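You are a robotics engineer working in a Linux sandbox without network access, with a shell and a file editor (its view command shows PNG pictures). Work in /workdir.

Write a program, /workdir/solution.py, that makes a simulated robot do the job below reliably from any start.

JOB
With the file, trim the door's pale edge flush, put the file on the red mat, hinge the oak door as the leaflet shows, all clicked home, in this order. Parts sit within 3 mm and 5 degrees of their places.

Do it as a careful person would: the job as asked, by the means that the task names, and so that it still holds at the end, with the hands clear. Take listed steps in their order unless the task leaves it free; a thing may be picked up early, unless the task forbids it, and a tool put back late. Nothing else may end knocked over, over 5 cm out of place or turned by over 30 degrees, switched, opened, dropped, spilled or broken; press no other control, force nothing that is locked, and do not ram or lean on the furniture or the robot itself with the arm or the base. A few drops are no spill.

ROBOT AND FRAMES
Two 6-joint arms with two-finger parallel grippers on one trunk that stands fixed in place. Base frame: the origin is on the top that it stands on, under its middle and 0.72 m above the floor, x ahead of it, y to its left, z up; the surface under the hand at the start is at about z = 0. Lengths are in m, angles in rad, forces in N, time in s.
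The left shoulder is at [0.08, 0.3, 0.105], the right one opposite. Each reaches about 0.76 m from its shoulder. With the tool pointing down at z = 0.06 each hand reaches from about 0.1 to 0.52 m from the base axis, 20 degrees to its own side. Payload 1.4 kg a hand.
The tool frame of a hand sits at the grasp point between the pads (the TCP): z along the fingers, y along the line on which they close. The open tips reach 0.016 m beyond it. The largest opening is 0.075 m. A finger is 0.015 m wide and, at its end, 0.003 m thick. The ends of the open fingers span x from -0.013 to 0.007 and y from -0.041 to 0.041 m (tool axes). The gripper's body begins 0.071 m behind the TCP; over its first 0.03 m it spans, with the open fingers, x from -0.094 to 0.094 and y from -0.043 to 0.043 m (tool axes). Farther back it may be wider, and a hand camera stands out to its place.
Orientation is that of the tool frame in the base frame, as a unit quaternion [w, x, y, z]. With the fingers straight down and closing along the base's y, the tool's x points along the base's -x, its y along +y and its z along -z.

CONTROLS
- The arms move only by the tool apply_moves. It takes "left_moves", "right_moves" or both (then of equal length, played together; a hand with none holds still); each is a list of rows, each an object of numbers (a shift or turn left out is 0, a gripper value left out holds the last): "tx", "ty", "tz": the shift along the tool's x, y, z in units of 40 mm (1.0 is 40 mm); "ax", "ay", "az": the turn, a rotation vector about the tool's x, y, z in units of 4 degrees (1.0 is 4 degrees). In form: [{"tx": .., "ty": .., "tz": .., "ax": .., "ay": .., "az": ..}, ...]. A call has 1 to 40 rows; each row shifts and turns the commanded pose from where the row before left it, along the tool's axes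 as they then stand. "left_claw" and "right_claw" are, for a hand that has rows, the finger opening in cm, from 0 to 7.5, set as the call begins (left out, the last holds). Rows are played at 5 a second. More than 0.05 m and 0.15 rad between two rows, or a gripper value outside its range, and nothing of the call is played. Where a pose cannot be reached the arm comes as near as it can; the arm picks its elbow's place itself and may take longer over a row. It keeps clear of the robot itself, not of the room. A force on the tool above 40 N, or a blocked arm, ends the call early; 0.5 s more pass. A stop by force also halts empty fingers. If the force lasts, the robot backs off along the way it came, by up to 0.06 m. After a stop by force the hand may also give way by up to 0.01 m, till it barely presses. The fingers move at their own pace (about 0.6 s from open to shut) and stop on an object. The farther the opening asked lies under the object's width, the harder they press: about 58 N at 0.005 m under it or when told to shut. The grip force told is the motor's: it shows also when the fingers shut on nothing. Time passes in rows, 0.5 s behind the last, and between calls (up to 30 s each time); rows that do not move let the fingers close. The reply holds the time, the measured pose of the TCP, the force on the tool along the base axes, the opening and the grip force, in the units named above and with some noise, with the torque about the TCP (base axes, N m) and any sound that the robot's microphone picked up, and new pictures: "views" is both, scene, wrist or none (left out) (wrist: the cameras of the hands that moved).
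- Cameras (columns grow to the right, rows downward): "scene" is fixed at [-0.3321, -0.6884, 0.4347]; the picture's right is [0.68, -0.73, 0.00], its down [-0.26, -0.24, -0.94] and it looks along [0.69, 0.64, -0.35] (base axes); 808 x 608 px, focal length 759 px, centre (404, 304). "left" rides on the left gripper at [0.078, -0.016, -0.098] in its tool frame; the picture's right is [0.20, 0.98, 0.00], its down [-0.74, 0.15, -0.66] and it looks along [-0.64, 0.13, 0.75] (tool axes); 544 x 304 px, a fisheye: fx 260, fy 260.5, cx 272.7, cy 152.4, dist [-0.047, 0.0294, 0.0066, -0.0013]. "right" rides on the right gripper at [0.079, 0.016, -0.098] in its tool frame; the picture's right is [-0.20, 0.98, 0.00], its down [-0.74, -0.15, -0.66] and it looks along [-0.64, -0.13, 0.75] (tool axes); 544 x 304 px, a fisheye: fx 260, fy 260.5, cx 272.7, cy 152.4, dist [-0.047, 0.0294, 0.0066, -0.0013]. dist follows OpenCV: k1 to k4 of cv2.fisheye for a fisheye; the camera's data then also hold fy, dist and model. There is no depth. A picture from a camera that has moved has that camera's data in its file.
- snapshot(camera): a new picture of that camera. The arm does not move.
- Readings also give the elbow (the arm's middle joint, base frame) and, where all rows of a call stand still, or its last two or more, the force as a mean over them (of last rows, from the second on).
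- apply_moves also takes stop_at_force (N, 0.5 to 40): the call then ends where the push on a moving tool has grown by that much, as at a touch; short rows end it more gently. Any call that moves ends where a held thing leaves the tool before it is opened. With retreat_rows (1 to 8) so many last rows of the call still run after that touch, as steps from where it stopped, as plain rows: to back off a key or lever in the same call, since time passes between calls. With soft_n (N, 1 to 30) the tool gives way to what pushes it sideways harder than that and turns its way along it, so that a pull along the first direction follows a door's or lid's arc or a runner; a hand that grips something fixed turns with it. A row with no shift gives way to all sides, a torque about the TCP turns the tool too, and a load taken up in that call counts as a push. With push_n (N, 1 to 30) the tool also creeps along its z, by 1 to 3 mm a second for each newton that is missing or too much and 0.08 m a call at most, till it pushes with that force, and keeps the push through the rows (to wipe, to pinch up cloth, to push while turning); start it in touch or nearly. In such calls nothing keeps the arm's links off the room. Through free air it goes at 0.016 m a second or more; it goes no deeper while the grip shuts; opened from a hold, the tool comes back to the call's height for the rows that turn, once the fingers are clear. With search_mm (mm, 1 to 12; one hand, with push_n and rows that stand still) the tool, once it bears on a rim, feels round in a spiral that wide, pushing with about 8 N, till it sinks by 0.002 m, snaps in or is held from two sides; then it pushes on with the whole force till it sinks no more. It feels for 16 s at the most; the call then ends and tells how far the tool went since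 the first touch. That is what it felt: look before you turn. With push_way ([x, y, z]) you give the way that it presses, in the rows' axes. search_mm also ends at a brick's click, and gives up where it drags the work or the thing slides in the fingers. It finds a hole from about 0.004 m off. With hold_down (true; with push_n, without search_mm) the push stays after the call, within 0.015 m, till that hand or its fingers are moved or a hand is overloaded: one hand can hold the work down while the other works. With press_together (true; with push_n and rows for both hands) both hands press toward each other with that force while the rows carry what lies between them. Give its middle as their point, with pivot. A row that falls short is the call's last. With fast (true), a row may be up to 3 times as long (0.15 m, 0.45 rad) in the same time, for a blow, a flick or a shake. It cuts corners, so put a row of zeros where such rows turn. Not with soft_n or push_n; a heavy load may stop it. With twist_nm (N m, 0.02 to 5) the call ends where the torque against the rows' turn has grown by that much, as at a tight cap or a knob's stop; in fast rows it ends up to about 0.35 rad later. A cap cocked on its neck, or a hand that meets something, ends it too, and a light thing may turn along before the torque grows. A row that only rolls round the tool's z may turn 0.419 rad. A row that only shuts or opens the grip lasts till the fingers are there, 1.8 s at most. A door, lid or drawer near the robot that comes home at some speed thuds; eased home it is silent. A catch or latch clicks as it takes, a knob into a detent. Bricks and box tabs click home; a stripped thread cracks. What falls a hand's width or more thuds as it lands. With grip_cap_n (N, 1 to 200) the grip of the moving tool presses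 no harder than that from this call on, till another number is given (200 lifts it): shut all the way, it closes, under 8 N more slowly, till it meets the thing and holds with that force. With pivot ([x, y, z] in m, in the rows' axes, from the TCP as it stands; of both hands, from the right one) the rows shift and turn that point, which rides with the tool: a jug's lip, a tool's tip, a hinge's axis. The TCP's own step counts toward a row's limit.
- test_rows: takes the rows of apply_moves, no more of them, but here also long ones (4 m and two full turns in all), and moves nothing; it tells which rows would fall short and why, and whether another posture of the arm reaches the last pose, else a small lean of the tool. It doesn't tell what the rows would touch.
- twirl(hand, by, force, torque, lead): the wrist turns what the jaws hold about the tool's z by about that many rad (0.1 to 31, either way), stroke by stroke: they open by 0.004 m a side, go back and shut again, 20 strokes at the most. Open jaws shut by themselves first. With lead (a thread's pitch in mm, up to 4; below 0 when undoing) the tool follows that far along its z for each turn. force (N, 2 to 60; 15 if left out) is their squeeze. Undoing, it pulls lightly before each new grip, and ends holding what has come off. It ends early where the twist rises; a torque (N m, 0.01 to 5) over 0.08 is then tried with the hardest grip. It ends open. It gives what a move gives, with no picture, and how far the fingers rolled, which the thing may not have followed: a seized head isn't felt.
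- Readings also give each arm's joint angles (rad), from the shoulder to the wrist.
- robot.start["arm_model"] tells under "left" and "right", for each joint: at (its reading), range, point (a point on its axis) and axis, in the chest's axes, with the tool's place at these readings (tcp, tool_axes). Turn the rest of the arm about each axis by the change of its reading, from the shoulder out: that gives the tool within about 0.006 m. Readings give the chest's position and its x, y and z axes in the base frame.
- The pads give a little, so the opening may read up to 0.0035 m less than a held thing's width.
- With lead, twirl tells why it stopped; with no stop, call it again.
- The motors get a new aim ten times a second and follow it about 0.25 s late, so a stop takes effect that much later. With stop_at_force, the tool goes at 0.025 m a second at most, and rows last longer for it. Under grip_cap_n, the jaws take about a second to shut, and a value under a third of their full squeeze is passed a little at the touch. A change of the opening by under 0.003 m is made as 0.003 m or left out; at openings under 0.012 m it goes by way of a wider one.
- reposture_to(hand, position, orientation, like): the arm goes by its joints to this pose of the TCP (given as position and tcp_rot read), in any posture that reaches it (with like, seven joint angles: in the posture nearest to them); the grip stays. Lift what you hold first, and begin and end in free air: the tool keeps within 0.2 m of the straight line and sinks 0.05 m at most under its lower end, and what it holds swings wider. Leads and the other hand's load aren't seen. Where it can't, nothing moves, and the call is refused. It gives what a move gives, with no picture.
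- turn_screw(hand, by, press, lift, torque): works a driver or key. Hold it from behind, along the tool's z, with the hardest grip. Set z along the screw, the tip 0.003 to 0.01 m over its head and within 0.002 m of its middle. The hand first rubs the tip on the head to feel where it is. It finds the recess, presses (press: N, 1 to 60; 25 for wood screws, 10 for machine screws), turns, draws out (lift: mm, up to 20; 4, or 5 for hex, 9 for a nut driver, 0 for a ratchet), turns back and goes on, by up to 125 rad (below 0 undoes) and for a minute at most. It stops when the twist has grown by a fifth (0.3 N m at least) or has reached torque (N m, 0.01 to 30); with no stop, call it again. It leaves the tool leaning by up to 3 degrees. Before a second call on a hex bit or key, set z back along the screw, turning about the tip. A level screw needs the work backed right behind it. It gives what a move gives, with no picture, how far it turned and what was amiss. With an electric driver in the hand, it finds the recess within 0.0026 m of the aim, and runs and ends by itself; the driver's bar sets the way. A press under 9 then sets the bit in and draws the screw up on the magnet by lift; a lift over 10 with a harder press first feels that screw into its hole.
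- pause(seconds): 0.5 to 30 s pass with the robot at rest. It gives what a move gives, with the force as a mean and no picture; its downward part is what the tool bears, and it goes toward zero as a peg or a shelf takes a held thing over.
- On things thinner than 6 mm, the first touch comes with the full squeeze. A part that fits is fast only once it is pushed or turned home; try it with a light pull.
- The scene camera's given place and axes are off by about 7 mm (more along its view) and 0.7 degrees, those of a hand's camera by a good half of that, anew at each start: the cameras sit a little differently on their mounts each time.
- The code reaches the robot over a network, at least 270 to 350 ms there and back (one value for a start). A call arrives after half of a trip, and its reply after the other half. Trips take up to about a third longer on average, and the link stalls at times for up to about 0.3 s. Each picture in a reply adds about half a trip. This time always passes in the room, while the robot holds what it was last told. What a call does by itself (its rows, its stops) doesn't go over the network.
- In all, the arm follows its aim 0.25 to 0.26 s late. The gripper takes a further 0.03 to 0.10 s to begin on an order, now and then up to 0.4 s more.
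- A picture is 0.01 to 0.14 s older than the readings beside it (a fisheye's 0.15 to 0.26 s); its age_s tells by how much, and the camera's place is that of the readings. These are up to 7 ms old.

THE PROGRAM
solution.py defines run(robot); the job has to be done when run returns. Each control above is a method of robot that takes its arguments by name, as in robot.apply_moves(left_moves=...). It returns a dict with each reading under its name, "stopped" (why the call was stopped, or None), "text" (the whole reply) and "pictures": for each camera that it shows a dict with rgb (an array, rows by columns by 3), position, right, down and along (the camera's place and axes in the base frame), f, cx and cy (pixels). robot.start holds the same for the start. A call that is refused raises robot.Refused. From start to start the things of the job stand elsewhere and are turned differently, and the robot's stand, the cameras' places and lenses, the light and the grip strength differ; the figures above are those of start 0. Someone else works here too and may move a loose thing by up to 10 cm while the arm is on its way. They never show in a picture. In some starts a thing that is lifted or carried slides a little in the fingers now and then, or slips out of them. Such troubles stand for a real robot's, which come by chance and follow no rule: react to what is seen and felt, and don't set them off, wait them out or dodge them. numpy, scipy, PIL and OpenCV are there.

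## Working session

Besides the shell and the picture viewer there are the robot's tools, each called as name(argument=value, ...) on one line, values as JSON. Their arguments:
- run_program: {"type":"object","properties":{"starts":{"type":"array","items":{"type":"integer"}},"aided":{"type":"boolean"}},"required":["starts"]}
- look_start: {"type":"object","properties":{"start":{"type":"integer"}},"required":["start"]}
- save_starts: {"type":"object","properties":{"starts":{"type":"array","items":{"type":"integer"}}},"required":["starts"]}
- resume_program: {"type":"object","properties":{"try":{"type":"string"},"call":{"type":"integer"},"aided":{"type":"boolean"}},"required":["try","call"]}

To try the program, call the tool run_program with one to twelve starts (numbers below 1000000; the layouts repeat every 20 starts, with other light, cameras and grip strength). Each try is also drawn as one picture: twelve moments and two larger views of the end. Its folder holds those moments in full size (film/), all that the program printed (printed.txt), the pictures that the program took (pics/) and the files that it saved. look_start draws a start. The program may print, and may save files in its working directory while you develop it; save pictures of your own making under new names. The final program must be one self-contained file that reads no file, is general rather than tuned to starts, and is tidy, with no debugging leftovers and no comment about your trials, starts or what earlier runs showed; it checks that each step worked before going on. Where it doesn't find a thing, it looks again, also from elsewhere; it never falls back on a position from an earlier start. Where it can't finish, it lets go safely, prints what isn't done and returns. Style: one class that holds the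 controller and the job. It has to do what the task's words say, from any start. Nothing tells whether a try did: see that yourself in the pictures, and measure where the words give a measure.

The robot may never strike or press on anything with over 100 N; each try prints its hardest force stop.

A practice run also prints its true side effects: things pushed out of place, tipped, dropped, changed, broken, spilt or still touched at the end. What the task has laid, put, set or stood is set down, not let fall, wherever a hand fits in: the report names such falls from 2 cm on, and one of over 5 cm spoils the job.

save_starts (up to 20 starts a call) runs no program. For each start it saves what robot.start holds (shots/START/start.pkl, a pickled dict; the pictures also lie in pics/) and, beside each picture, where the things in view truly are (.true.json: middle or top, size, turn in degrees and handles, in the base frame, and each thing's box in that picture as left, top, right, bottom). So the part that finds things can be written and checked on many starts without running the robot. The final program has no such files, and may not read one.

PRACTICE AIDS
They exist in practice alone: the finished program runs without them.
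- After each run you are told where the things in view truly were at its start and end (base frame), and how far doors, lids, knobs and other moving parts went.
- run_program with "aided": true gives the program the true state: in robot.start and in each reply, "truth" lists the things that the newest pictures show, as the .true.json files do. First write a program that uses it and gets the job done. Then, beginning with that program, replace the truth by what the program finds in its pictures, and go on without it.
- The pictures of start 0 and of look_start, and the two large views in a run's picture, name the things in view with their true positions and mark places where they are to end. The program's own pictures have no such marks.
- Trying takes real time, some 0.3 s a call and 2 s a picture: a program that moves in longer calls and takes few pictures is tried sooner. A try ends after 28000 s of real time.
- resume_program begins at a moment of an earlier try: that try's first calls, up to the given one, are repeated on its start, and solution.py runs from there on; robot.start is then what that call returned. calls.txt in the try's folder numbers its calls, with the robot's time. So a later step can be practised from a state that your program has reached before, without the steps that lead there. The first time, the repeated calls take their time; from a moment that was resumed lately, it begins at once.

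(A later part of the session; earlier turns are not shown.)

```bash
cd /workdir/dev/src; cat 00_head.py 10_geometry.py 40_arms.py 45_moves.py
```

```text
"""Files the oak door's edge band flush, puts the file back and fits hinges, pins and covers.

All places are in the board's frame: its origin lies on the table under the board's middle,
x points away from the robot and y to its left. Lengths are in m.
"""
import re
from types import SimpleNamespace as Record

import cv2
import numpy as np
from scipy.spatial.transform import Rotation

HANDS = ("left", "right")
EX, EY, EZ = np.eye(3)
ROW_UNITS = np.repeat([0.04, np.radians(4)], 3)

# The job board and what is fixed on it.
BOARD_HALF, BOARD_TOP = (0.175, 0.43), 0.018
MAT_Y, MAT_HALF, MAT_TOP = -0.305, (0.17, 0.118), 0.0205
DOOR_X, DOOR_HALF, DOOR_TOP = -0.05, (0.1, 0.15), 0.05
CUP_X, CUP_Y, CUP_RADIUS = 0.0275, 0.085, 0.0176
HOLE_X, HOLE_Y, HOLE_RADIUS = 0.018, 0.024, 0.00255
HOLDERS = {"hinge": ((-0.12, 0.235), (-0.12, 0.335)),
           "pin": ((0, 0.21), (0, 0.255), (0, 0.3), (0, 0.345)),
           "cover": ((0.075, 0.235), (0.075, 0.285))}
BOARD_BOX = ((-0.175, -0.43, 0), (0.175, 0.43, BOARD_TOP))
DOOR_BOX = ((-0.15, -0.15, 0.032), (0.05, 0.15, DOOR_TOP))
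EDGE_X = DOOR_X - DOOR_HALF[0]

# Where the hands look for loose things: first, and then if something is still missing.
NEAR_SPOTS = ((-0.2, -0.04), (-0.2, 0.15), (-0.2, 0.33), (-0.12, 0.46), (0.04, 0.46), (-0.04, 0.28))
FAR_SPOTS = ((0.08, 0.3), (0.06, 0.58), (-0.12, 0.58), (-0.3, 0.14), (-0.07, 0.08), (0.1, 0.08), (0.1, -0.12),
             (-0.07, -0.12), (-0.22, -0.2), (-0.05, -0.32), (-0.2, -0.45))

# Level places where a part can be set down to take it anew.
RESTING_SPOTS = ((-0.09, 0.09), (-0.09, 0), (-0.09, -0.09), (-0.04, 0.04), (-0.055, 0.2), (-0.05, 0.29), (-0.045, 0.385),
                 (0.05, 0.385), (-0.125, 0.285))

# Maps of heights cover this part of the table, a cell for each millimetre.
MAP_CORNER, MAP_SIZE = np.array([-0.55, -0.75]), (1000, 1600)

# On a hinge, from its cup's middle at the flange's underside: the flange's top and the cover's slot.
FLANGE_TOP, SLOT_X, ARM_TOP = 0.003, 0.0392, 0.022

# The leaflet's parts in their order, and where they sit, from the middle of a cup in the door's top.
SEATS = {"hinge": [(0, 0, 0)], "pin": [(HOLE_X - CUP_X, y, FLANGE_TOP) for y in (-HOLE_Y, HOLE_Y)],
         "cover": [(SLOT_X, 0, ARM_TOP)]}

# On the file, from its middle towards its tip: where it is held, and where its weight acts.
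FILE_GRIP, FILE_BALANCE = -0.045, -0.035

# The gripper in the tool frame: sections (z, x from, x to, thickness) of a finger, and the
# corner of the fingertips that the hand's camera sees.
FINGER = ((0.016, -0.003, 0.006, 0.003), (-0.005, -0.02, 0.006, 0.008), (-0.043, -0.054, 0.006, 0.027),
          (-0.072, -0.085, 0.006, 0.016))
TIP = np.array([0.006, 0.0, 0.016])

# How much wider than a part the fingers open, and the ways in which a held part can shift and turn.
FINGER_ROOM, IN_FINGERS = 0.009, np.array([1, 0, 1, 0, 1, 0])

# The joints: the masses that they carry (kg), their motors' stiffness (N m / rad), the sag of the middle
# four that readings miss (rad / N m), how far friction lets them trail their aim, and half the first one's play.
LINK_MASSES = np.array([1.47, 0.98, 0.47, 0.4, 0.6])
STIFFNESS = np.array([80.0, 80.0, 80.0, 10.0, 10.0, 10.0])
SAG = np.array([0.001, 0.0027, 0.014, 0.03])
TRAIL = np.radians([0.17, 0.47, 0.42, 0.22, 0.25, 0.25])
PLAY = np.radians(0.12)


# ---------------------------------------------------------------------- geometry
# These take single vectors and poses (4 x 4 matrices) or whole arrays of them.


def turn(vector):
    """Rotation matrix of a rotation vector."""
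    vector = np.asarray(vector, float)
    return Rotation.from_rotvec(vector.reshape(-1, 3)).as_matrix().reshape(vector.shape + (3,))


def turn_about(axis, degrees):
    return turn(np.radians(degrees)[..., None] * np.asarray(axis))


def turn_vector(matrix):
    return Rotation.from_matrix(matrix.reshape(-1, 3, 3)).as_rotvec().reshape(matrix.shape[:-1])


def length(vector):
    return np.linalg.norm(vector, axis=-1)


def unit(vector):
    return np.asarray(vector) / (length(vector)[..., None] + 1e-12)


def wrapped(angle):
    return (angle + np.pi) % (2 * np.pi) - np.pi


def pose(position=(0, 0, 0), rotation=np.eye(3)):
    matrix = np.zeros(np.broadcast_shapes(np.shape(position)[:-1], rotation.shape[:-2]) + (4, 4))
    matrix[..., :3, :3], matrix[..., :3, 3], matrix[..., 3, 3] = rotation, position, 1
    return matrix


def inverse(frame):
    back = np.swapaxes(frame[..., :3, :3], -1, -2)
    return pose(-(back @ frame[..., :3, 3:])[..., 0], back)


def apply(frame, points):
    points = np.asarray(points)
    if points.ndim == 1:
        return frame[..., :3, :3] @ points + frame[..., :3, 3]
    return points @ np.swapaxes(frame[..., :3, :3], -1, -2) + frame[..., None, :3, 3]


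def nudged(frame, twist):
    """The frame shifted by twist[:3] and turned about its own origin by twist[3:]."""
    return pose(frame[..., :3, 3] + twist[..., :3], turn(twist[..., 3:]) @ frame[..., :3, :3])


def shifted(frame, shift):
    return pose(frame[..., :3, 3] + shift, frame[..., :3, :3])


def twist_between(first, second):
    rotation = second[..., :3, :3] @ np.swapaxes(first[..., :3, :3], -1, -2)
    return np.concatenate([second[..., :3, 3] - first[..., :3, 3], turn_vector(rotation)], -1)


def squared_up(axes):
    left, _, right = np.linalg.svd(np.asarray(axes, float))
    return left @ right


def heading(frame):
    """The way of a frame's x axis, seen from above (degrees)."""
    return np.degrees(np.arctan2(frame[..., 1, 0], frame[..., 0, 0]))


def tool_pose(position, yaw=0.0, pitch=0.0):
    """Fingers down, the camera looking along yaw, then leant forward by pitch (degrees)."""
    return pose(position, turn_about(EZ, yaw) @ turn_about(-EY, pitch) @ np.diag([-1.0, 1.0, -1.0]))


def backed_off(tool, distance):
    """The tool raised as steeply as the planes of its fingers allow."""
    closing = tool[..., :3, 1]
    return shifted(tool, distance * unit(EZ - closing[..., 2:] * closing))


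def combinations(*choices):
    """A flat array for each list of choices; together they run through all combinations."""
    return [grid.ravel() for grid in np.meshgrid(*choices, indexing="ij")]


def plane_grid(xs, ys, height):
    return np.stack(np.broadcast_arrays(xs[:, None], ys[None, :], height), -1)


def line(first, second, step):
    """Points and tangents along a straight edge."""
    first, second = np.array(first, float), np.array(second, float)
    count = max(1, round(length(second - first) / step))
    share = (np.arange(count) + 0.5) / count
    return first + share[:, None] * (second - first), np.tile(unit(second - first), (count, 1))


def ring(middle, radius, count):
    """Points and tangents round a level circle."""
    angle = np.arange(count) * 2 * np.pi / count
    return (np.asarray(middle) + radius * np.c_[np.cos(angle), np.sin(angle), 0 * angle],
            np.c_[-np.sin(angle), np.cos(angle), 0 * angle])


def box_entry(eye, rays, low, high):
    """After how many ray lengths each ray from eye enters the box; infinite where it passes by."""
    with np.errstate(all="ignore"):
        first, second = (np.array(low) - eye) / rays, (np.array(high) - eye) / rays
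    enter, leave = np.minimum(first, second).max(-1), np.maximum(first, second).min(-1)
    return np.where((enter < leave) & (leave > 0), enter, np.inf)


class DoorJob:
    """The controller of both arms and the job that they do."""

    def __init__(self, robot):
        self.robot = robot
        self.reading = robot.start
        self.random = np.random.default_rng(0)
        self.board = np.eye(4)
        self.arms = {hand: self.make_arm(hand) for hand in HANDS}
        for hand, arm in self.arms.items():
            arm.aim = self.read_joints(hand)
        self.shapes, self.gripper, self.floor = make_shapes(), make_gripper(), make_floor()
        self.parts, self.shunned, self.clicks = [], [], 0

    # ------------------------------------------------------------------ the arms

    def make_arm(self, hand):
        """An arm's nominal chain with all joints at zero, and the errors that pictures will tell.

        They are: its base's shift (3), joint offsets (6), joint sag (4), the camera's turn (3), its base's lean (2).
        """
        start = self.robot.start
        model, used = start["arm_model"][hand], [0, 1, 3, 4, 5, 6]
        chest = pose(start["chest position"], squared_up(np.array(start["chest axes"]).T))
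        spread = np.r_[0.02, 0.02, 0.002, [0.03, 0.02, 0.03, 0.03, 0.03, 0.03], 0.4 * SAG, [0.007] * 3, 0.005, 0.008]
        arm = Record(used=used, limits=np.array(model["range"])[used],
                     points=apply(chest, np.array(model["point"])[used]),
                     axes=unit(np.array(model["axis"])[used]) @ chest[:3, :3].T,
                     tool=chest @ pose(model["tcp"], squared_up(np.array(model["tool_axes"]).T)),
                     mount=inverse(self.read_pose(hand)) @ make_view(start["pictures"][hand]).frame,
                     errors=np.r_[np.zeros(9), SAG, np.zeros(4), -0.015], doubt=np.diag(spread ** 2),
                     local=np.eye(4), play=0.0, strain=0.0, side=None, tips=[], sighted=False, parked=False, held=None)
        arm.tool, arm.points, arm.axes = self.chain(arm, -np.array(model["at"])[used])
        return arm

    def read_pose(self, hand):
        w, x, y, z = self.reading[hand + "_tcp_rot"]
        return pose(self.reading[hand + "_position"], Rotation.from_quat([x, y, z, w]).as_matrix())

    def read_joints(self, hand):
        """The joint angles, sharpened by the tool's pose, which is told more finely."""
        arm = self.arms[hand]
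        joints = np.array(self.reading[hand + "_joint angles"])[arm.used]
        tool, points, axes = self.chain(arm, joints)
        slopes = np.vstack([np.cross(axes, tool[:3, 3] - points).T / 1e-4, axes.T / 1e-3, np.eye(6) / 1e-3])
        miss = twist_between(tool, self.read_pose(hand)) / np.repeat([1e-4, 1e-3], 3)
        return joints + np.linalg.lstsq(slopes, np.r_[miss, np.zeros(6)], rcond=None)[0]

    def opening(self, hand):
        return self.reading[hand + "_grip_width"]

    @staticmethod
    def chain(arm, joints):
        """The tool's pose and the joints' points and axes in the base frame."""
        rotations = turn(arm.axes * joints[..., None])
        frames = pose(arm.points - (rotations @ arm.points[..., None])[..., 0], rotations)
        for i in range(1, 6):
            frames[..., i, :, :] = frames[..., i - 1, :, :] @ frames[..., i, :, :]
        points, axes = ((frames[..., :3, :3] @ vectors[..., None])[..., 0] for vectors in (arm.points, arm.axes))
        return frames[..., 5, :, :] @ arm.tool, points + frames[..., :3, 3], axes

    @staticmethod
    def unchain(arm, tool):
        """The joint angles for a tool pose in the base frame: elbow up, the wrist ahead of the base."""
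        base, shoulder, elbow, hand = arm.points[:4]
        wrist = np.array([arm.points[5, 0], base[1], arm.points[5, 2]])
        motion, mirror = tool @ inverse(arm.tool), np.diag([1, np.sign(base[1]), 1])
        way = (apply(motion, wrist) - base) @ mirror
        bearing = np.arctan2(way[..., 1], way[..., 0])
        rest = turn_about(EZ, -np.degrees(bearing)) @ mirror @ motion[..., :3, :3] @ mirror
        pitch = np.arctan2(-rest[..., 0, 1], -rest[..., 2, 1]) % (2 * np.pi)
        out = np.hypot(way[..., 0], way[..., 1]) + base[0] - shoulder[0] - length(wrist - hand) * np.sin(pitch)
        up = way[..., 2] + base[2] - shoulder[2] - length(wrist - hand) * np.cos(pitch)
        upper, fore = length(elbow - shoulder), length(hand - elbow)
        bend = np.arccos(np.clip((out ** 2 + up ** 2 - upper ** 2 - fore ** 2) / (2 * upper * fore), -1, 1))
        lean = np.arctan2(out, up) - np.arctan2(fore * np.sin(bend), upper + fore * np.cos(bend))
        bend = bend - np.arctan2(hand[0] - elbow[0], hand[2] - elbow[2])
        return np.stack([-bearing, lean, bend, pitch - lean - bend, np.arccos(np.clip(rest[..., 1, 1], -1, 1)),
                         np.arctan2(-rest[..., 1, 0], rest[..., 1, 2])], -1)

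    def loads(self, arm, joints):
        """Gravity's torque on each joint."""
        tool, points, axes = self.chain(arm, joints)
        ends = np.concatenate([points[..., 2:5, :], points[..., 4:, :]], -2)
        ends[..., 4, :] += 0.04 * tool[..., :3, 2]
        carried = np.triu(np.ones((6, 5)), -1) * LINK_MASSES
        levers = carried @ (points[..., 1:, :] + ends) / 2 - carried.sum(1)[:, None] * points
        return -9.81 * (axes[..., 0] * levers[..., 1] - axes[..., 1] * levers[..., 0])

    def true_chain(self, hand, joints):
        """Like chain, but with the arm's errors, in the board's frame."""
        arm = self.arms[hand]
        bent = joints + arm.errors[3:9] + np.r_[0, arm.errors[9:13], 0] * self.loads(arm, joints)
        tool, points, axes = self.chain(arm, bent + np.eye(6)[0] * arm.play)
        frame = self.base_frame(hand)
        return frame @ tool, apply(frame, points), axes @ frame[:3, :3].T

    def base_frame(self, hand):
        arm = self.arms[hand]
        lean = pose(arm.points[0], turn(np.r_[arm.errors[16:], 0])) @ pose(-arm.points[0])
        return shifted(inverse(self.board) @ lean, arm.errors[:3])

    def foot(self, hand):
        """Where the arm stands on the table."""
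        return apply(self.base_frame(hand), self.arms[hand].points[0]) * (1, 1, 0)

    def tool(self, hand):
        """Where the tool truly is: the arm's model, and what the last picture added to it."""
        arm = self.arms[hand]
        return self.true_chain(hand, self.read_joints(hand) - arm.strain)[0] @ arm.local

    def mount(self, hand):
        arm = self.arms[hand]
        return pose(TIP, turn(arm.errors[13:16])) @ pose(-TIP) @ arm.mount

    def solve(self, hand, target, rounds=3):
        """The joint readings that bring the tool to target; slack tells whether the arm can take them."""
        arm, back = self.arms[hand], inverse(self.base_frame(hand))
        wanted = self.unchain(arm, back @ target @ inverse(arm.local))
        joints = wanted - arm.errors[3:9]
        for _ in range(rounds):
            change = wanted - self.unchain(arm, back @ self.true_chain(hand, joints)[0])
            joints = joints + np.clip(change, -0.05, 0.05) * (wanted[..., 2:3] > 0.3)
        return joints

    def slack(self, hand, joints):
        """The angle left to the nearest joint limit, or to a stretched elbow."""
        limits = self.arms[hand].limits
        return np.minimum(np.minimum(joints - limits[:, 0], limits[:, 1] - joints).min(-1), joints[..., 2] - 0.4)

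    # ------------------------------------------------------------------ moves

    def send(self, hand, aims, step, rest=0, claw=None, picture=False, **options):
        """Leads the arm's aim through these joint angles; tells whether all rows ran."""
        arm = self.arms[hand]
        poses = [self.chain(arm, arm.aim)[0]]
        for arm.aim in aims:
            twist = twist_between(poses[-1], self.chain(arm, arm.aim)[0])
            count = int(np.ceil(max(length(twist[:3]) / step, length(twist[3:]) / 0.14, 1e-6)))
            poses += list(nudged(poses[-1], np.outer(np.arange(1, count + 1) / count, twist)))
        poses = np.array(poses + poses[-1:] * rest)
        twists = twist_between(np.eye(4), inverse(poses[:-1]) @ poses[1:])
        rows = [dict(zip(("tx", "ty", "tz", "ax", "ay", "az"), row)) for row in (twists / ROW_UNITS).round(5).tolist()]
        if claw is not None:
            options[hand + "_claw"] = float(np.clip(claw * 100, 0, 7.5))
        for first in range(0, len(rows), 40):
            views = "wrist" if picture and first + 40 >= len(rows) else "none"
            before = self.read_joints(hand)
            self.reading = self.robot.apply_moves(**{hand + "_moves": rows[first:first + 40]}, views=views, **options)
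            arm.play = np.clip(arm.play + before[0] - self.read_joints(hand)[0], -PLAY, PLAY)
            self.clicks += len(re.findall(r"heard:.*(?:snap|click)", self.reading["text"]))
            short = re.search(r"\(row (\d+):.*?short by ([\d.]+) m and ([\d.]+) rad", self.reading["text"])
            if self.reading["stopped"]:
                arm.aim = self.read_joints(hand)
                return False
            if short:
                row = first + int(short[1]) - 1
                sizes = length(twists[row].reshape(2, 3))
                missed = min(np.max(np.array(short.groups()[1:], float) / (sizes + 1e-4)), 1)
                arm.aim = self.unchain(arm, poses[row] @ nudged(np.eye(4), twists[row] * (1 - missed)))
                return False
        return True

    def follow(self, hand, path, step, **options):
        """Takes the arm through free air along these joint readings, leading each joint by its friction."""
        arm, here, aims = self.arms[hand], self.read_joints(hand), []
        side, rest = (0, 0) if arm.side is None else (arm.side, arm.aim - here - arm.side * TRAIL)
        play = arm.play
        for there in path:
            share = np.clip((there - here) / np.radians(0.1), -1, 1)
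            side, play = side * (1 - abs(share)) + share, play * (1 - abs(share[0])) - share[0] * PLAY
            rest = rest * np.clip(1.3 - np.abs(there - here).max() / 0.05, 0, 1)
            aims.append(there + side * TRAIL + rest + np.eye(6)[0] * (arm.play - play))
            here = there
        done = self.send(hand, aims, step, **options)
        arm.strain, arm.side = 0.0, side if done else None
        return done

    def move(self, hand, *targets, step=0.03, **options):
        """Straight moves from target to target."""
        path = self.solve(hand, np.array(targets))
        return self.slack(hand, path).min() > 0 and self.follow(hand, path, step, **options)

    def swing(self, hand, *stations, **options):
        """A move by the joints, through the joint readings of stations."""
        path, here = [], self.read_joints(hand)
        for there in stations:
            count = int(np.ceil(max(np.abs(there - here).max() / 0.09, 1)))
            path += list(np.linspace(here, there, count + 1)[1:])
            here = there
        return self.follow(hand, path, 0.045, **options)

    def press(self, hand, spot, targets, forces, **options):
        """A row for each tool pose and force: the joints' give makes that force at the tool's spot."""
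        joints = self.solve(hand, targets)
        if self.slack(hand, joints).min() < 0:
            return False
        _, points, axes = self.true_chain(hand, joints)
        torques = np.cross(axes, apply(targets, spot)[..., None, :] - points) @ np.asarray(forces)[..., None]
        torques = torques.reshape(-1, 6)
        strains = torques * np.r_[0, SAG, 0]
        self.arms[hand].strain, self.arms[hand].side = strains[-1], None
        return self.send(hand, joints + torques / STIFFNESS + strains, 0.03, **options)

    def settle(self, hand, target, within=0.0005, tries=5):
        """Works the tool to target against the joints' friction; tells by how much it misses."""
        for attempt in range(tries + 1):
            miss = twist_between(self.tool(hand), target)
            off = max(length(miss[:3]), 0.04 * length(miss[3:]))
            if off < within or attempt == tries or not self.move(hand, target):
                return off
```

```bash
cd /workdir/dev/src; cat 47_room.py 50_sight.py 60_parts.py
```

```text
    # ------------------------------------------------------------------ keeping clear of things

    def room(self, without=None):
        """Height maps of all that stands on the table, widened by 1, 4 and 12 mm."""
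        things, tall = np.zeros_like(self.floor), np.zeros_like(self.floor)
        solids = [apply(part.pose, solid.corners) for part in self.parts for solid in part.shape.solids
                  if part is not without and part.in_hand is None]
        for corners in sorted(solids, key=lambda corners: corners[:, 2].max()):
            draw_level(things, corners[:, :2], corners[:, 2].max())
        leaflets = np.arange(MAP_SIZE[0]) / 1000 + MAP_CORNER[0] - BOARD_HALF[0] + 0.008
        tall += np.clip(2.7 * leaflets, 0, 0.3)[:, None]
        for hand in HANDS:
            draw_level(tall, rectangle(-0.04, 0.04, 0.1), 0.004, self.foot(hand)[:2])
            draw_level(tall, circle(0.058), 0.3, self.foot(hand)[:2])
        draw_level(tall, circle(0.062), 0.5, inverse(self.board)[:2, 3])
        return [np.maximum(widened(np.maximum(self.floor, things), cells), tall) for cells in (1, 4, 12)]

    def gripper_points(self, tools, openings):
        openings = np.asarray(openings)[..., None, None]
        return apply(tools, self.gripper.points + openings / 2 * self.gripper.sides[:, None] * EY)

    def elbow_room(self, hand, joints, openings):
        """How far the hand and its camera stay from the limit that the robot keeps round the arm's own base."""
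        arm = self.arms[hand]
        tools = shifted(self.chain(arm, joints)[0], -arm.points[0] * (1, 1, 0))
        gripper, camera = self.gripper_points(tools, openings)[:, :-27], apply(tools, arm.mount[:3, 3])
        gripper, camera = (length(points - points[..., 2:].clip(0, 0.085) * EZ) for points in (gripper, camera))
        return np.minimum(gripper.min(1) - 0.083, camera - 0.12)

    def pose_costs(self, hand, tools, openings, room, margin=0.0):
        """How awkward each tool pose is; infinite where it is out of reach or has less than margin under it."""
        costs, openings = np.full(len(tools), np.inf), np.broadcast_to(openings, len(tools))
        for first in range(0, len(tools), 4000):
            joints, raised = (self.solve(hand, shifted(tools[first:first + 4000], lift * EZ), 1) for lift in (0, 0.03))
            slack = np.minimum(self.slack(hand, joints), self.slack(hand, raised) + 0.03)
            some, joints, slack = first + np.flatnonzero(slack > 0.05), joints[slack > 0.05], slack[slack > 0.05]
            points = self.gripper_points(tools[some], openings[some]) - np.outer(self.gripper.margins, EZ)
            tight, loose = (gap_under(heights, points) - margin for heights in room[:2])
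            free = self.elbow_room(hand, joints, openings[some])
            lean = np.degrees(np.arccos(-tools[some, 2, 2].clip(-1, 1)))
            cost = 0.06 / slack + (lean / 45) ** 2 + 0.15 * joints[:, 5] ** 2 + 2 * np.clip(1 - free / 0.025, 0, 1)
            cost += np.clip(-loose / 0.002, 0, 1) + np.clip(1 - tight / 0.0015, 0, 1)
            costs[some] = np.where((tight > 0) & (free > 0), cost, np.inf)
        for other, tool in self.shunned:
            near = (length(tools[:, :3, 3] - tool[:3, 3]) < 0.01) & ((tools * tool)[:, :3, :3].sum((1, 2)) > 2.96)
            costs += 4.0 * near * (other == hand)
        return costs

    def route(self, hand, stations, heights, margin):
        """Joint readings through these stations, raised so that margin stays under the gripper and what it holds."""
        arm = self.arms[hand]
        path = np.vstack([np.linspace(first, second, int(np.abs(second - first).max() / 0.07) + 2)
                          for first, second in zip(stations, stations[1:])])
        tools = self.true_chain(hand, path)[0] @ arm.local
        points = [self.gripper_points(tools, opening) for opening in (self.opening(hand), 0.075 * (arm.held is None))]
        if arm.held is not None:
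            points[1] = apply(tools @ arm.held.in_hand, arm.held.shape.outline)
        lifts = np.clip(margin - gap_under(heights, np.concatenate(points, 1)), 0, None)
        path = self.solve(hand, shifted(tools, cv2.dilate(lifts[:, None], np.ones((3, 1))) * EZ))
        ways = np.vstack([stations[0], path])
        fits = lifts.max() < 0.14 and all(room.min() > min(room[0] - 0.005, 0) for room in
                                          (self.slack(hand, ways), self.elbow_room(hand, ways, self.opening(hand)) + 0.005))
        return np.vstack([path, stations[-1]]) if fits else None

    def travel(self, hand, target, **options):
        """Takes the tool to target over all that is in its way, after the other hand has made room."""
        other = HANDS[hand == "left"]
        if not self.arms[other].parked and not self.park(other):
            return False
        self.arms[hand].parked = False
        return self.go_over(hand, target, **options)

    def go_over(self, hand, target, **options):
        arm, heights = self.arms[hand], self.room()[2]
        arm.local = np.eye(4)
        here, there = self.read_joints(hand), self.solve(hand, target)
        middle = self.solve(hand, tool_pose(self.foot(hand) + (0.24, 0, 0.14), 0, 5))
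        middle[0] = (here[0] + there[0]) / 2
        for margin in (0.05, 0.025, 0.008) if arm.held is None else (0.022, 0.008):
            for stations in ((here, there), (here, middle, there)):
                path = self.route(hand, stations, heights, margin)
                if path is not None:
                    return self.follow(hand, path, 0.045, rest=2, **options)
        return False

    def park(self, hand):
        side = 1 if hand == "left" else -1
        self.arms[hand].parked = self.go_over(hand, tool_pose(self.foot(hand) + (0.2, side * 0.12, 0.18), side * 20, 5))
        return self.arms[hand].parked

    def gaze(self, hand, spot, swerve, distance, ahead=False):
        """A view of spot from about that distance; None if there is none.

        It looks about swerve degrees off the arm's own line or, with ahead, off the board's x axis.
        """
        way, eye = EX if ahead else spot - self.foot(hand), self.mount(hand)[:3, 3]
        turns, leans, scales = combinations(np.arange(-90, 91, 10.0), np.arange(-48, 41, 8.0), (1, 1.1, 1.25, 1.4))
        tools = tool_pose((0, 0, 0), np.degrees(np.arctan2(way[1], way[0])) + swerve + turns, 5 + leans)
        aims = eye + unit(TIP + 0.012 * EX - eye) * distance * scales[:, None]
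        tools = shifted(tools, spot - apply(tools, aims[:, None])[:, 0])
        costs = self.pose_costs(hand, tools, 0.075, self.room(), 0.015) + np.abs(turns) / 20 + np.abs(leans) / 16 + 8 * scales
        eyes = apply(tools, eye)
        costs[~unblocked(eyes, spot + 0.002 * EZ) | ahead & (unit(spot - eyes)[:, 0] < 0.38)] = np.inf
        if np.isfinite(costs.min()) and self.travel(hand, tools[costs.argmin()], claw=0.075, picture=True):
            return self.look(hand)
        return None

    def nearest_hands(self, spot):
        """The hands in the order in which they suit a look at spot; one that is at work comes first if it can."""
        return sorted(HANDS, key=lambda hand: length(spot - self.foot(hand)) + 0.12 * self.arms[hand].parked)

    def views_of(self, spot, swerves, distance, ahead=False):
        """Views of spot from several sides, by the first hand that gets any."""
        for hand in self.nearest_hands(spot):
            views = list(filter(None, (self.gaze(hand, spot, swerve, distance, ahead) for swerve in swerves)))
            if views:
                return views
        return []

    # ------------------------------------------------------------------ seeing where the hands are

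    def find_board(self, views, weights):
        """Lays the mat's outline over the red that the views show; tells whether it fits."""
        step, best = 0.004, (0, None)
        xs, ys = np.arange(0.0, 0.64, step), np.arange(-0.7, 0.25, step)
        size = np.round(np.array(MAT_HALF) * 2 / step).astype(int)
        outline = np.pad(np.ones(size, np.float32), 8, constant_values=-3)
        for yaw in np.radians(np.arange(-20, 21, 2)):
            grid = plane_grid(xs, ys, MAT_TOP) @ turn(EZ * yaw).T
            red = sum(weight * sample(redness(view.rgb), project(view, grid)) for view, weight in zip(views, weights))
            scores = cv2.GaussianBlur(cv2.matchTemplate(red, outline, cv2.TM_CCORR), (0, 0), 2)
            if scores.max() > best[0]:
                row, column = np.unravel_index(scores.argmax(), scores.shape) + (np.array(outline.shape) - 1) / 2
                middle = np.array([xs[0] + row * step, ys[0] + column * step - MAT_Y, 0])
                best = (scores.max(), pose(turn(EZ * yaw) @ middle, turn(EZ * yaw)))
        if best[0] < 0.15 * size.prod():
            return False
        self.board = best[1]
        return True

    def gripper_mask(self, view, tool, opening):
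        """Where the picture shows the gripper itself or lies outside the lens."""
        rows, columns = np.indices(view.rgb.shape[:2])
        mask = (np.hypot(columns - view.centre[0], rows - view.centre[1]) > 268).astype(np.uint8)
        mask[:2] = mask[-2:] = 1
        hulls = [[(x, y, -0.072) for x in (-0.09, 0.008) for y in np.linspace(-0.05, 0.05, 7)]]
        for sign in (1, -1):
            sections = [[(x, sign * (opening / 2 + y), z) for x in (back, front) for y in (0, thick)]
                        for z, back, front, thick in FINGER]
            hulls += [first + second for first, second in zip(sections, sections[1:])]
        for hull in hulls:
            fill_hull(mask, view, apply(tool, hull))
        return mask

    def calibrate_mount(self, hand, picture):
        """Places the camera on the hand by where it sees the open fingertips."""
        arm = self.arms[hand]
        view = make_view(picture, arm.mount)
        tips = TIP + np.outer((1, -1), EY) * (self.opening(hand) / 2 + 0.0015)
        found = [find_tip(view, pixel) for pixel in project(view, tips)]
        if any(pixel is None for pixel in found):
            return
        frame = arm.mount
        for _ in range(4):
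            miss = (project(view, tips, frame) - found).ravel()
            slopes = np.stack([(project(view, tips, shifted(frame, 1e-6 * axis)) - found).ravel() - miss
                               for axis in np.eye(3)], 1) / 1e-6
            frame = shifted(frame, -np.linalg.lstsq(slopes, miss, rcond=None)[0])
        if np.abs(miss).max() < 1.5 and length(frame[:3, 3] - arm.mount[:3, 3]) < 0.02:
            arm.tips.append(frame[:3, 3])
            arm.mount = pose(np.median(arm.tips, 0), frame[:3, :3])

    def picture(self, hand):
        """The picture that came with the last move, or else a new one."""
        pictures, self.reading = self.reading.get("pictures") or {}, dict(self.reading, pictures=None)
        return pictures[hand] if hand in pictures else self.robot.snapshot(camera=hand)["pictures"][hand]

    def look(self, hand):
        """A picture from the hand, with the camera placed by the board's edges; an unstrained arm learns from it."""
        arm, picture = self.arms[hand], self.picture(hand)
        joints = self.read_joints(hand) - arm.strain
        if len(arm.tips) < 5 and self.opening(hand) > 0.07:
            self.calibrate_mount(hand, picture)
        tool, points, axes = self.true_chain(hand, joints)
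        view = make_view(picture, tool @ self.mount(hand))
        view.hand, view.smooth = hand, cv2.GaussianBlur(view.rgb.astype(np.float32), (0, 0), 0.7)
        view.gripper = self.gripper_mask(view, tool, self.opening(hand))
        view.blocked = cv2.dilate(self.hidden(view, tool), np.ones((9, 9), np.uint8))

        eye = view.frame[:3, 3]
        by_joint = np.vstack([np.cross(axes, eye - points).T, axes.T])
        by_mount = np.vstack([np.cross(tool[:3, :3].T, eye - apply(tool, TIP)).T, tool[:3, :3]])
        by_lean = np.vstack([np.cross((EX, EY), eye - points[0]).T, np.eye(3, 2)])
        slopes = np.hstack([np.eye(6, 3), by_joint, (by_joint * self.loads(arm, joints))[:, 1:5], by_mount, by_lean])
        doubt = slopes @ arm.doubt @ slopes.T + by_joint @ by_joint.T * 0.002 ** 2 + np.diag([4e-4] * 3 + [1e-3] * 3) ** 2
        doubt += (by_joint * arm.strain) @ (by_joint * arm.strain).T / 4
        fits = [fit_board(view, doubt, np.zeros(6), (7, 4, 3, 2.5))]
        if fits[0][2] < 0.9:
            twists = self.random.normal(size=(7, 6)) @ np.linalg.cholesky(doubt).T * np.linspace(0, 1.5, 7)[:, None]
            fits += [fit_board(view, doubt, twist, (3, 2.5, 2.5)) for twist in twists]
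        if max(fit[2] for fit in fits) < 0.7 or not arm.sighted:
            fits += [fit_board(view, doubt, twist, (7, 4, 3, 2.5)) for twist in rough_twists(view, 3 * doubt, self.random)]
        twist, left, view.agree = max(fits, key=lambda fit: fit[2])
        view.twist, view.doubt = twist, doubt
        if view.agree > (0.35 if arm.sighted else 0.6):
            gain = arm.doubt @ slopes.T @ np.linalg.inv(doubt) * (not np.any(arm.strain))
            arm.errors = arm.errors + gain @ twist
            arm.doubt = arm.doubt - gain @ (doubt - left) @ gain.T + np.diag(0.05 * gain @ twist) ** 2
            arm.sighted, view.frame, view.doubt = True, nudged(view.frame, twist), left
        view.tool = view.frame @ inverse(self.mount(hand))
        arm.local = inverse(self.true_chain(hand, joints)[0]) @ view.tool
        return view

    def hidden(self, view, tool):
        """Where the gripper or a known part may hide the board's edges."""
        mask, held = view.gripper.copy(), self.arms[view.hand].held
        for part in self.parts:
            frame = tool @ part.in_hand if part is held else part.pose
            if (frame[:3, 3] - view.frame[:3, 3]) @ view.frame[:3, 2] > 0.03:
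                for solid in part.shape.solids:
                    fill_hull(mask, view, apply(frame, solid.corners))
        return mask

    def get_bearings(self):
        """Finds the board, and lets each arm learn its errors from a few looks at it."""
        views, weights = [make_view(self.robot.start["pictures"][camera]) for camera in ("scene", "right")], [1, 0.2]
        for x, y in ((0.3, -0.3), (0.3, -0.15), (0.28, -0.42)):
            self.move("right", tool_pose((x, y, 0.22), 0, 15), rest=2, picture=True)
            views, weights = views + [make_view(self.picture("right"))], weights + [0.3]
            if self.find_board(views, weights):
                break
        else:
            return False
        for hand, side in (("right", -1), ("left", 1)):
            arm = self.arms[hand]
            stations = ((-0.05, 0.13, 0.2, -15, 15), (-0.1, 0.13, 0.13, -70, 10), (-0.03, 0.12, 0.12, 20, 20),
                        (-0.08, 0.25, 0.13, 0, 0), (-0.05, 0.05, 0.17, -30, 10), (-0.02, 0.2, 0.17, -45, 10))
            for count, (x, y, z, yaw, pitch) in enumerate(stations):
                joints = self.solve(hand, tool_pose((x, side * y, z), side * yaw, pitch))
                if self.slack(hand, joints) > 0 and (count < 4 or not arm.sighted):
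                    self.swing(hand, joints, rest=2, picture=True)
                    self.look(hand)
            if not arm.sighted:
                return False
            if hand == "right":
                self.board = self.board @ pose(-arm.errors[:3] * (1, 1, 0))
                arm.errors[:2] = 0
                self.park(hand)
        return True

    # ------------------------------------------------------------------ finding things

    def table_grid(self, height):
        """Points 2 mm apart, at that height over table, board and door."""
        grid = plane_grid(np.arange(-0.4, 0.22, 0.002), np.arange(-0.6, 0.7, 0.002), 0.0)
        grid[..., 2] = cv2.morphologyEx(height_under(self.floor, grid), cv2.MORPH_CLOSE, np.ones((23, 23))) + height
        return grid

    def fit_near(self, shape, views, spot, spread, hints=()):
        """The best pose of a part near spot in the views, and the share of its edges that they confirm."""
        windows = [make_window(view, spot, shape.radius + 1.5 * spread + 0.004) for view in views]
        count, fits = int(2000 + spread ** 2 * 1e7), []
        starts = [rest_guesses(shape, rest, spot, spread, count, self.floor, self.random) for rest in shape.rests]
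        for frames in starts + [hint[None] for hint in hints]:
            fits.append(fit_shape(shape, windows, frames, lambda tried: rest_cost(shape, tried, self.floor), self.random))
        frame, score = max(fits, key=lambda fit: fit[1])
        return levelled(shape, frame), score / len(windows) / shape.table[..., 6].sum(-1).mean()

    def fit_again(self, shape, view, frame, freedom, spread, boxes=(BOARD_BOX, DOOR_BOX)):
        """Like fit_near, for one view of a part that can have moved only a little, in the ways that freedom allows."""
        window = make_window(view, apply(frame, shape.middle), shape.radius + 3 * spread, boxes)
        scale, middle = np.repeat([1, 1 / (shape.radius + 0.006)], 3) * spread, frame @ pose(shape.middle)
        whole = max(edge_match(shape, window, frame[None], 2)[1][0], 0.3 * shape.table[..., 6].sum(-1).mean())

        def cost(tried):
            off = length(twist_between(middle, tried @ pose(shape.middle)) / scale)
            return 0.06 * whole * np.sqrt(off ** 2 + 0.03)

        twists = self.random.normal(size=(1500, 6)) * scale * freedom * self.random.random((1500, 1)) * 1.5
        best, _ = fit_shape(shape, [window], nudged(middle, twists) @ pose(-shape.middle), cost, self.random, freedom)
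        return best, fit_score(shape, [window], best[None], 2)[0] / whole

    def fit_file(self, views):
        """The file's pose, by its black handle and grey blade, and how well they show."""
        grid = self.table_grid(0.008)
        marks = sum(file_marks(view, grid) for view in views)
        marks = cv2.GaussianBlur((marks[..., :2] - 0.35 * marks[..., 2:]) / np.maximum(marks[..., 2:], 1), (0, 0), 2.5)
        along = np.arange(-0.182, 0.16, 0.008)
        wanted = np.c_[np.select([along < -0.086, along < -0.06], [1, -2], -0.1), 0.6 * (along > -0.07)]
        handles = grid[::2, ::2][widened(marks[..., 0], 15)[::2, ::2] > 0.1]
        if not len(handles):
            return None, 0
        tried = np.c_[handles[self.random.integers(len(handles), size=32000), :2], self.random.uniform(0, 2 * np.pi, 32000)]
        for scatter in (0.012, 0.006, 0.003, 0.0015, 0.0007):
            ways = np.c_[np.cos(tried[:, 2]), np.sin(tried[:, 2])]
            points = tried[:, None, :2] + (along[:, None] + 0.135) * ways[:, None]
            scores = (sample(marks, (points - grid[0, 0, :2])[..., ::-1] / 0.002) * wanted).sum((1, 2))
            best = tried[np.argsort(-scores)[:40]]
            tried = np.repeat(best, 200, 0) + self.random.normal(size=(8000, 3)) * scatter * (1, 1, 6)
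        x, y, yaw = best[0]
        spot = (x + 0.127 * np.cos(yaw), y + 0.127 * np.sin(yaw), 0)
        return laid_file(self.shapes["file"], spot, np.degrees(yaw), self.floor), scores.max() / wanted.clip(0).sum() / 0.65

    def known(self, name):
        return [part for part in self.parts if part.shape.name == name]

    def missing(self, name):
        return len(self.known(name)) < (1 if name == "file" else len(HOLDERS[name]))

    def forget(self, part):
        self.parts = [other for other in self.parts if other is not part]

    def is_free(self, spot, margin, without=None):
        """Whether spot lies clear of the known things, the robot's own feet and the leaflets."""
        taken = any(length(apply(part.pose, solid.points) - spot).min() < margin
                    for part in self.parts if part is not without for solid in part.shape.solids)
        on_plate = any((np.abs(spot - self.foot(hand))[:2] < (0.045, 0.108)).all() for hand in HANDS)
        return not (taken or on_plate or spot[0] > 0.17 or length(apply(self.board, spot)[:2]) < 0.07)

    def candidates(self, shape, views):
        """Poses in which the views may show such a part, the likeliest first."""
        if shape.name == "file":
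            frame, share = self.fit_file(views)
            return [frame] if share > 0.18 else []
        grid, spread = self.table_grid(0.012), 0.028 if shape.name == "hinge" else 0.011
        patches = [patch for view in views for patch in blobs(view, grid, 1 if shape.name == "pin" else -1)]
        homes = [pose((*middle, BOARD_TOP)) for middle in HOLDERS[shape.name]]
        spots = [(apply(frame, shape.middle), 0.002, [frame]) for frame in homes]
        for _, spot in sorted(patches, key=lambda patch: -patch[0]):
            if all(length(spot - other) > spread for other, _, hints in spots if not hints) and self.is_free(spot, 0.011):
                spots.append((spot, spread, []))
        fits = []
        for spot, reach, hints in spots[:16]:
            near = sorted(((length(view.frame[:3, 3] - spot), i) for i, view in enumerate(views)
                           if in_sight(view, spot + 0.003 * EZ)))
            near = [views[i] for distance, i in near[:3] if distance < 1.35 * near[0][0]]
            if near and not any(length(apply(frame, shape.middle) - spot) < shape.radius for share, frame in fits if share > 0.2):
                frame, share = self.fit_near(shape, near, spot, reach, hints)
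                if share > 0 and not hints:
                    frame, share = self.fit_near(shape, near, apply(frame, shape.middle), 0.008, [frame])
                fits.append((share, frame))
        return [frame for share, frame in sorted(fits, key=lambda fit: -fit[0]) if share > 0.09]

    def examine(self, part):
        """Settles a loose thing's pose by close views from two sides; tells whether it is there."""
        shape, spot = part.shape, apply(part.pose, part.shape.middle)
        if shape.name == "file":
            views = self.views_of(apply(part.pose, -0.09 * EX), (-20, 20), 0.27)
            frame, share = self.fit_file(views) if views else (None, 0)
        else:
            views = self.views_of(spot, (-45, 45), 0.18)
            frame, share = self.fit_near(shape, views, spot, 0.008, [part.pose]) if views else (None, 0)
        self.note("examine", part, frame, share)
        part.sharp = share > (0.14 if shape.name == "pin" else 0.2) and (shape.name == "file" or self.is_free(apply(frame, shape.middle), 0.005, part))
        if part.sharp:
            part.trusted &= length(apply(frame, shape.middle) - spot) < 0.004
            part.pose = frame
        return part.sharp

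    def search(self, names, spots, swerves):
        """Looks at spots, and adds those of the missing things that show there."""
        if not any(map(self.missing, names)):
            return
        spots = [np.r_[spot[:2], height_under(self.floor, np.array(spot)) + 0.01] for spot in spots]
        views = [view for spot in spots for view in self.views_of(spot, swerves, 0.25)]
        for name in filter(self.missing, names if views else ()):
            shape, tried = self.shapes[name], []
            for frame in self.candidates(shape, views):
                spot = apply(frame, shape.middle)
                if self.missing(name) and self.is_free(spot, 0.006) and all(length(spot - other) > 0.008 for other in tried):
                    part = Record(shape=shape, pose=frame, sharp=False, trusted=False, seated=False, in_hand=None)
                    self.parts.append(part)
                    tried.append(spot)
                    if not self.examine(part):
                        self.forget(part)

    def find(self, names, spot=None):
        """Looks for what is missing: round spot, where such things are kept, and then all over."""
        if spot is not None:
            self.search(names, [spot], (-50, 0, 50))
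        self.search(names, [(-0.05, MAT_Y)] if names == ["file"] else NEAR_SPOTS, (0,))
        for swerve in (35, -35):
            self.search(names, NEAR_SPOTS[::-1], (swerve,))
            self.search(names, FAR_SPOTS, (-swerve / 2,))

    def find_again(self, part, spot):
        self.forget(part)
        self.find([part.shape.name], spot)

    def note(self, *a):
        pass
```

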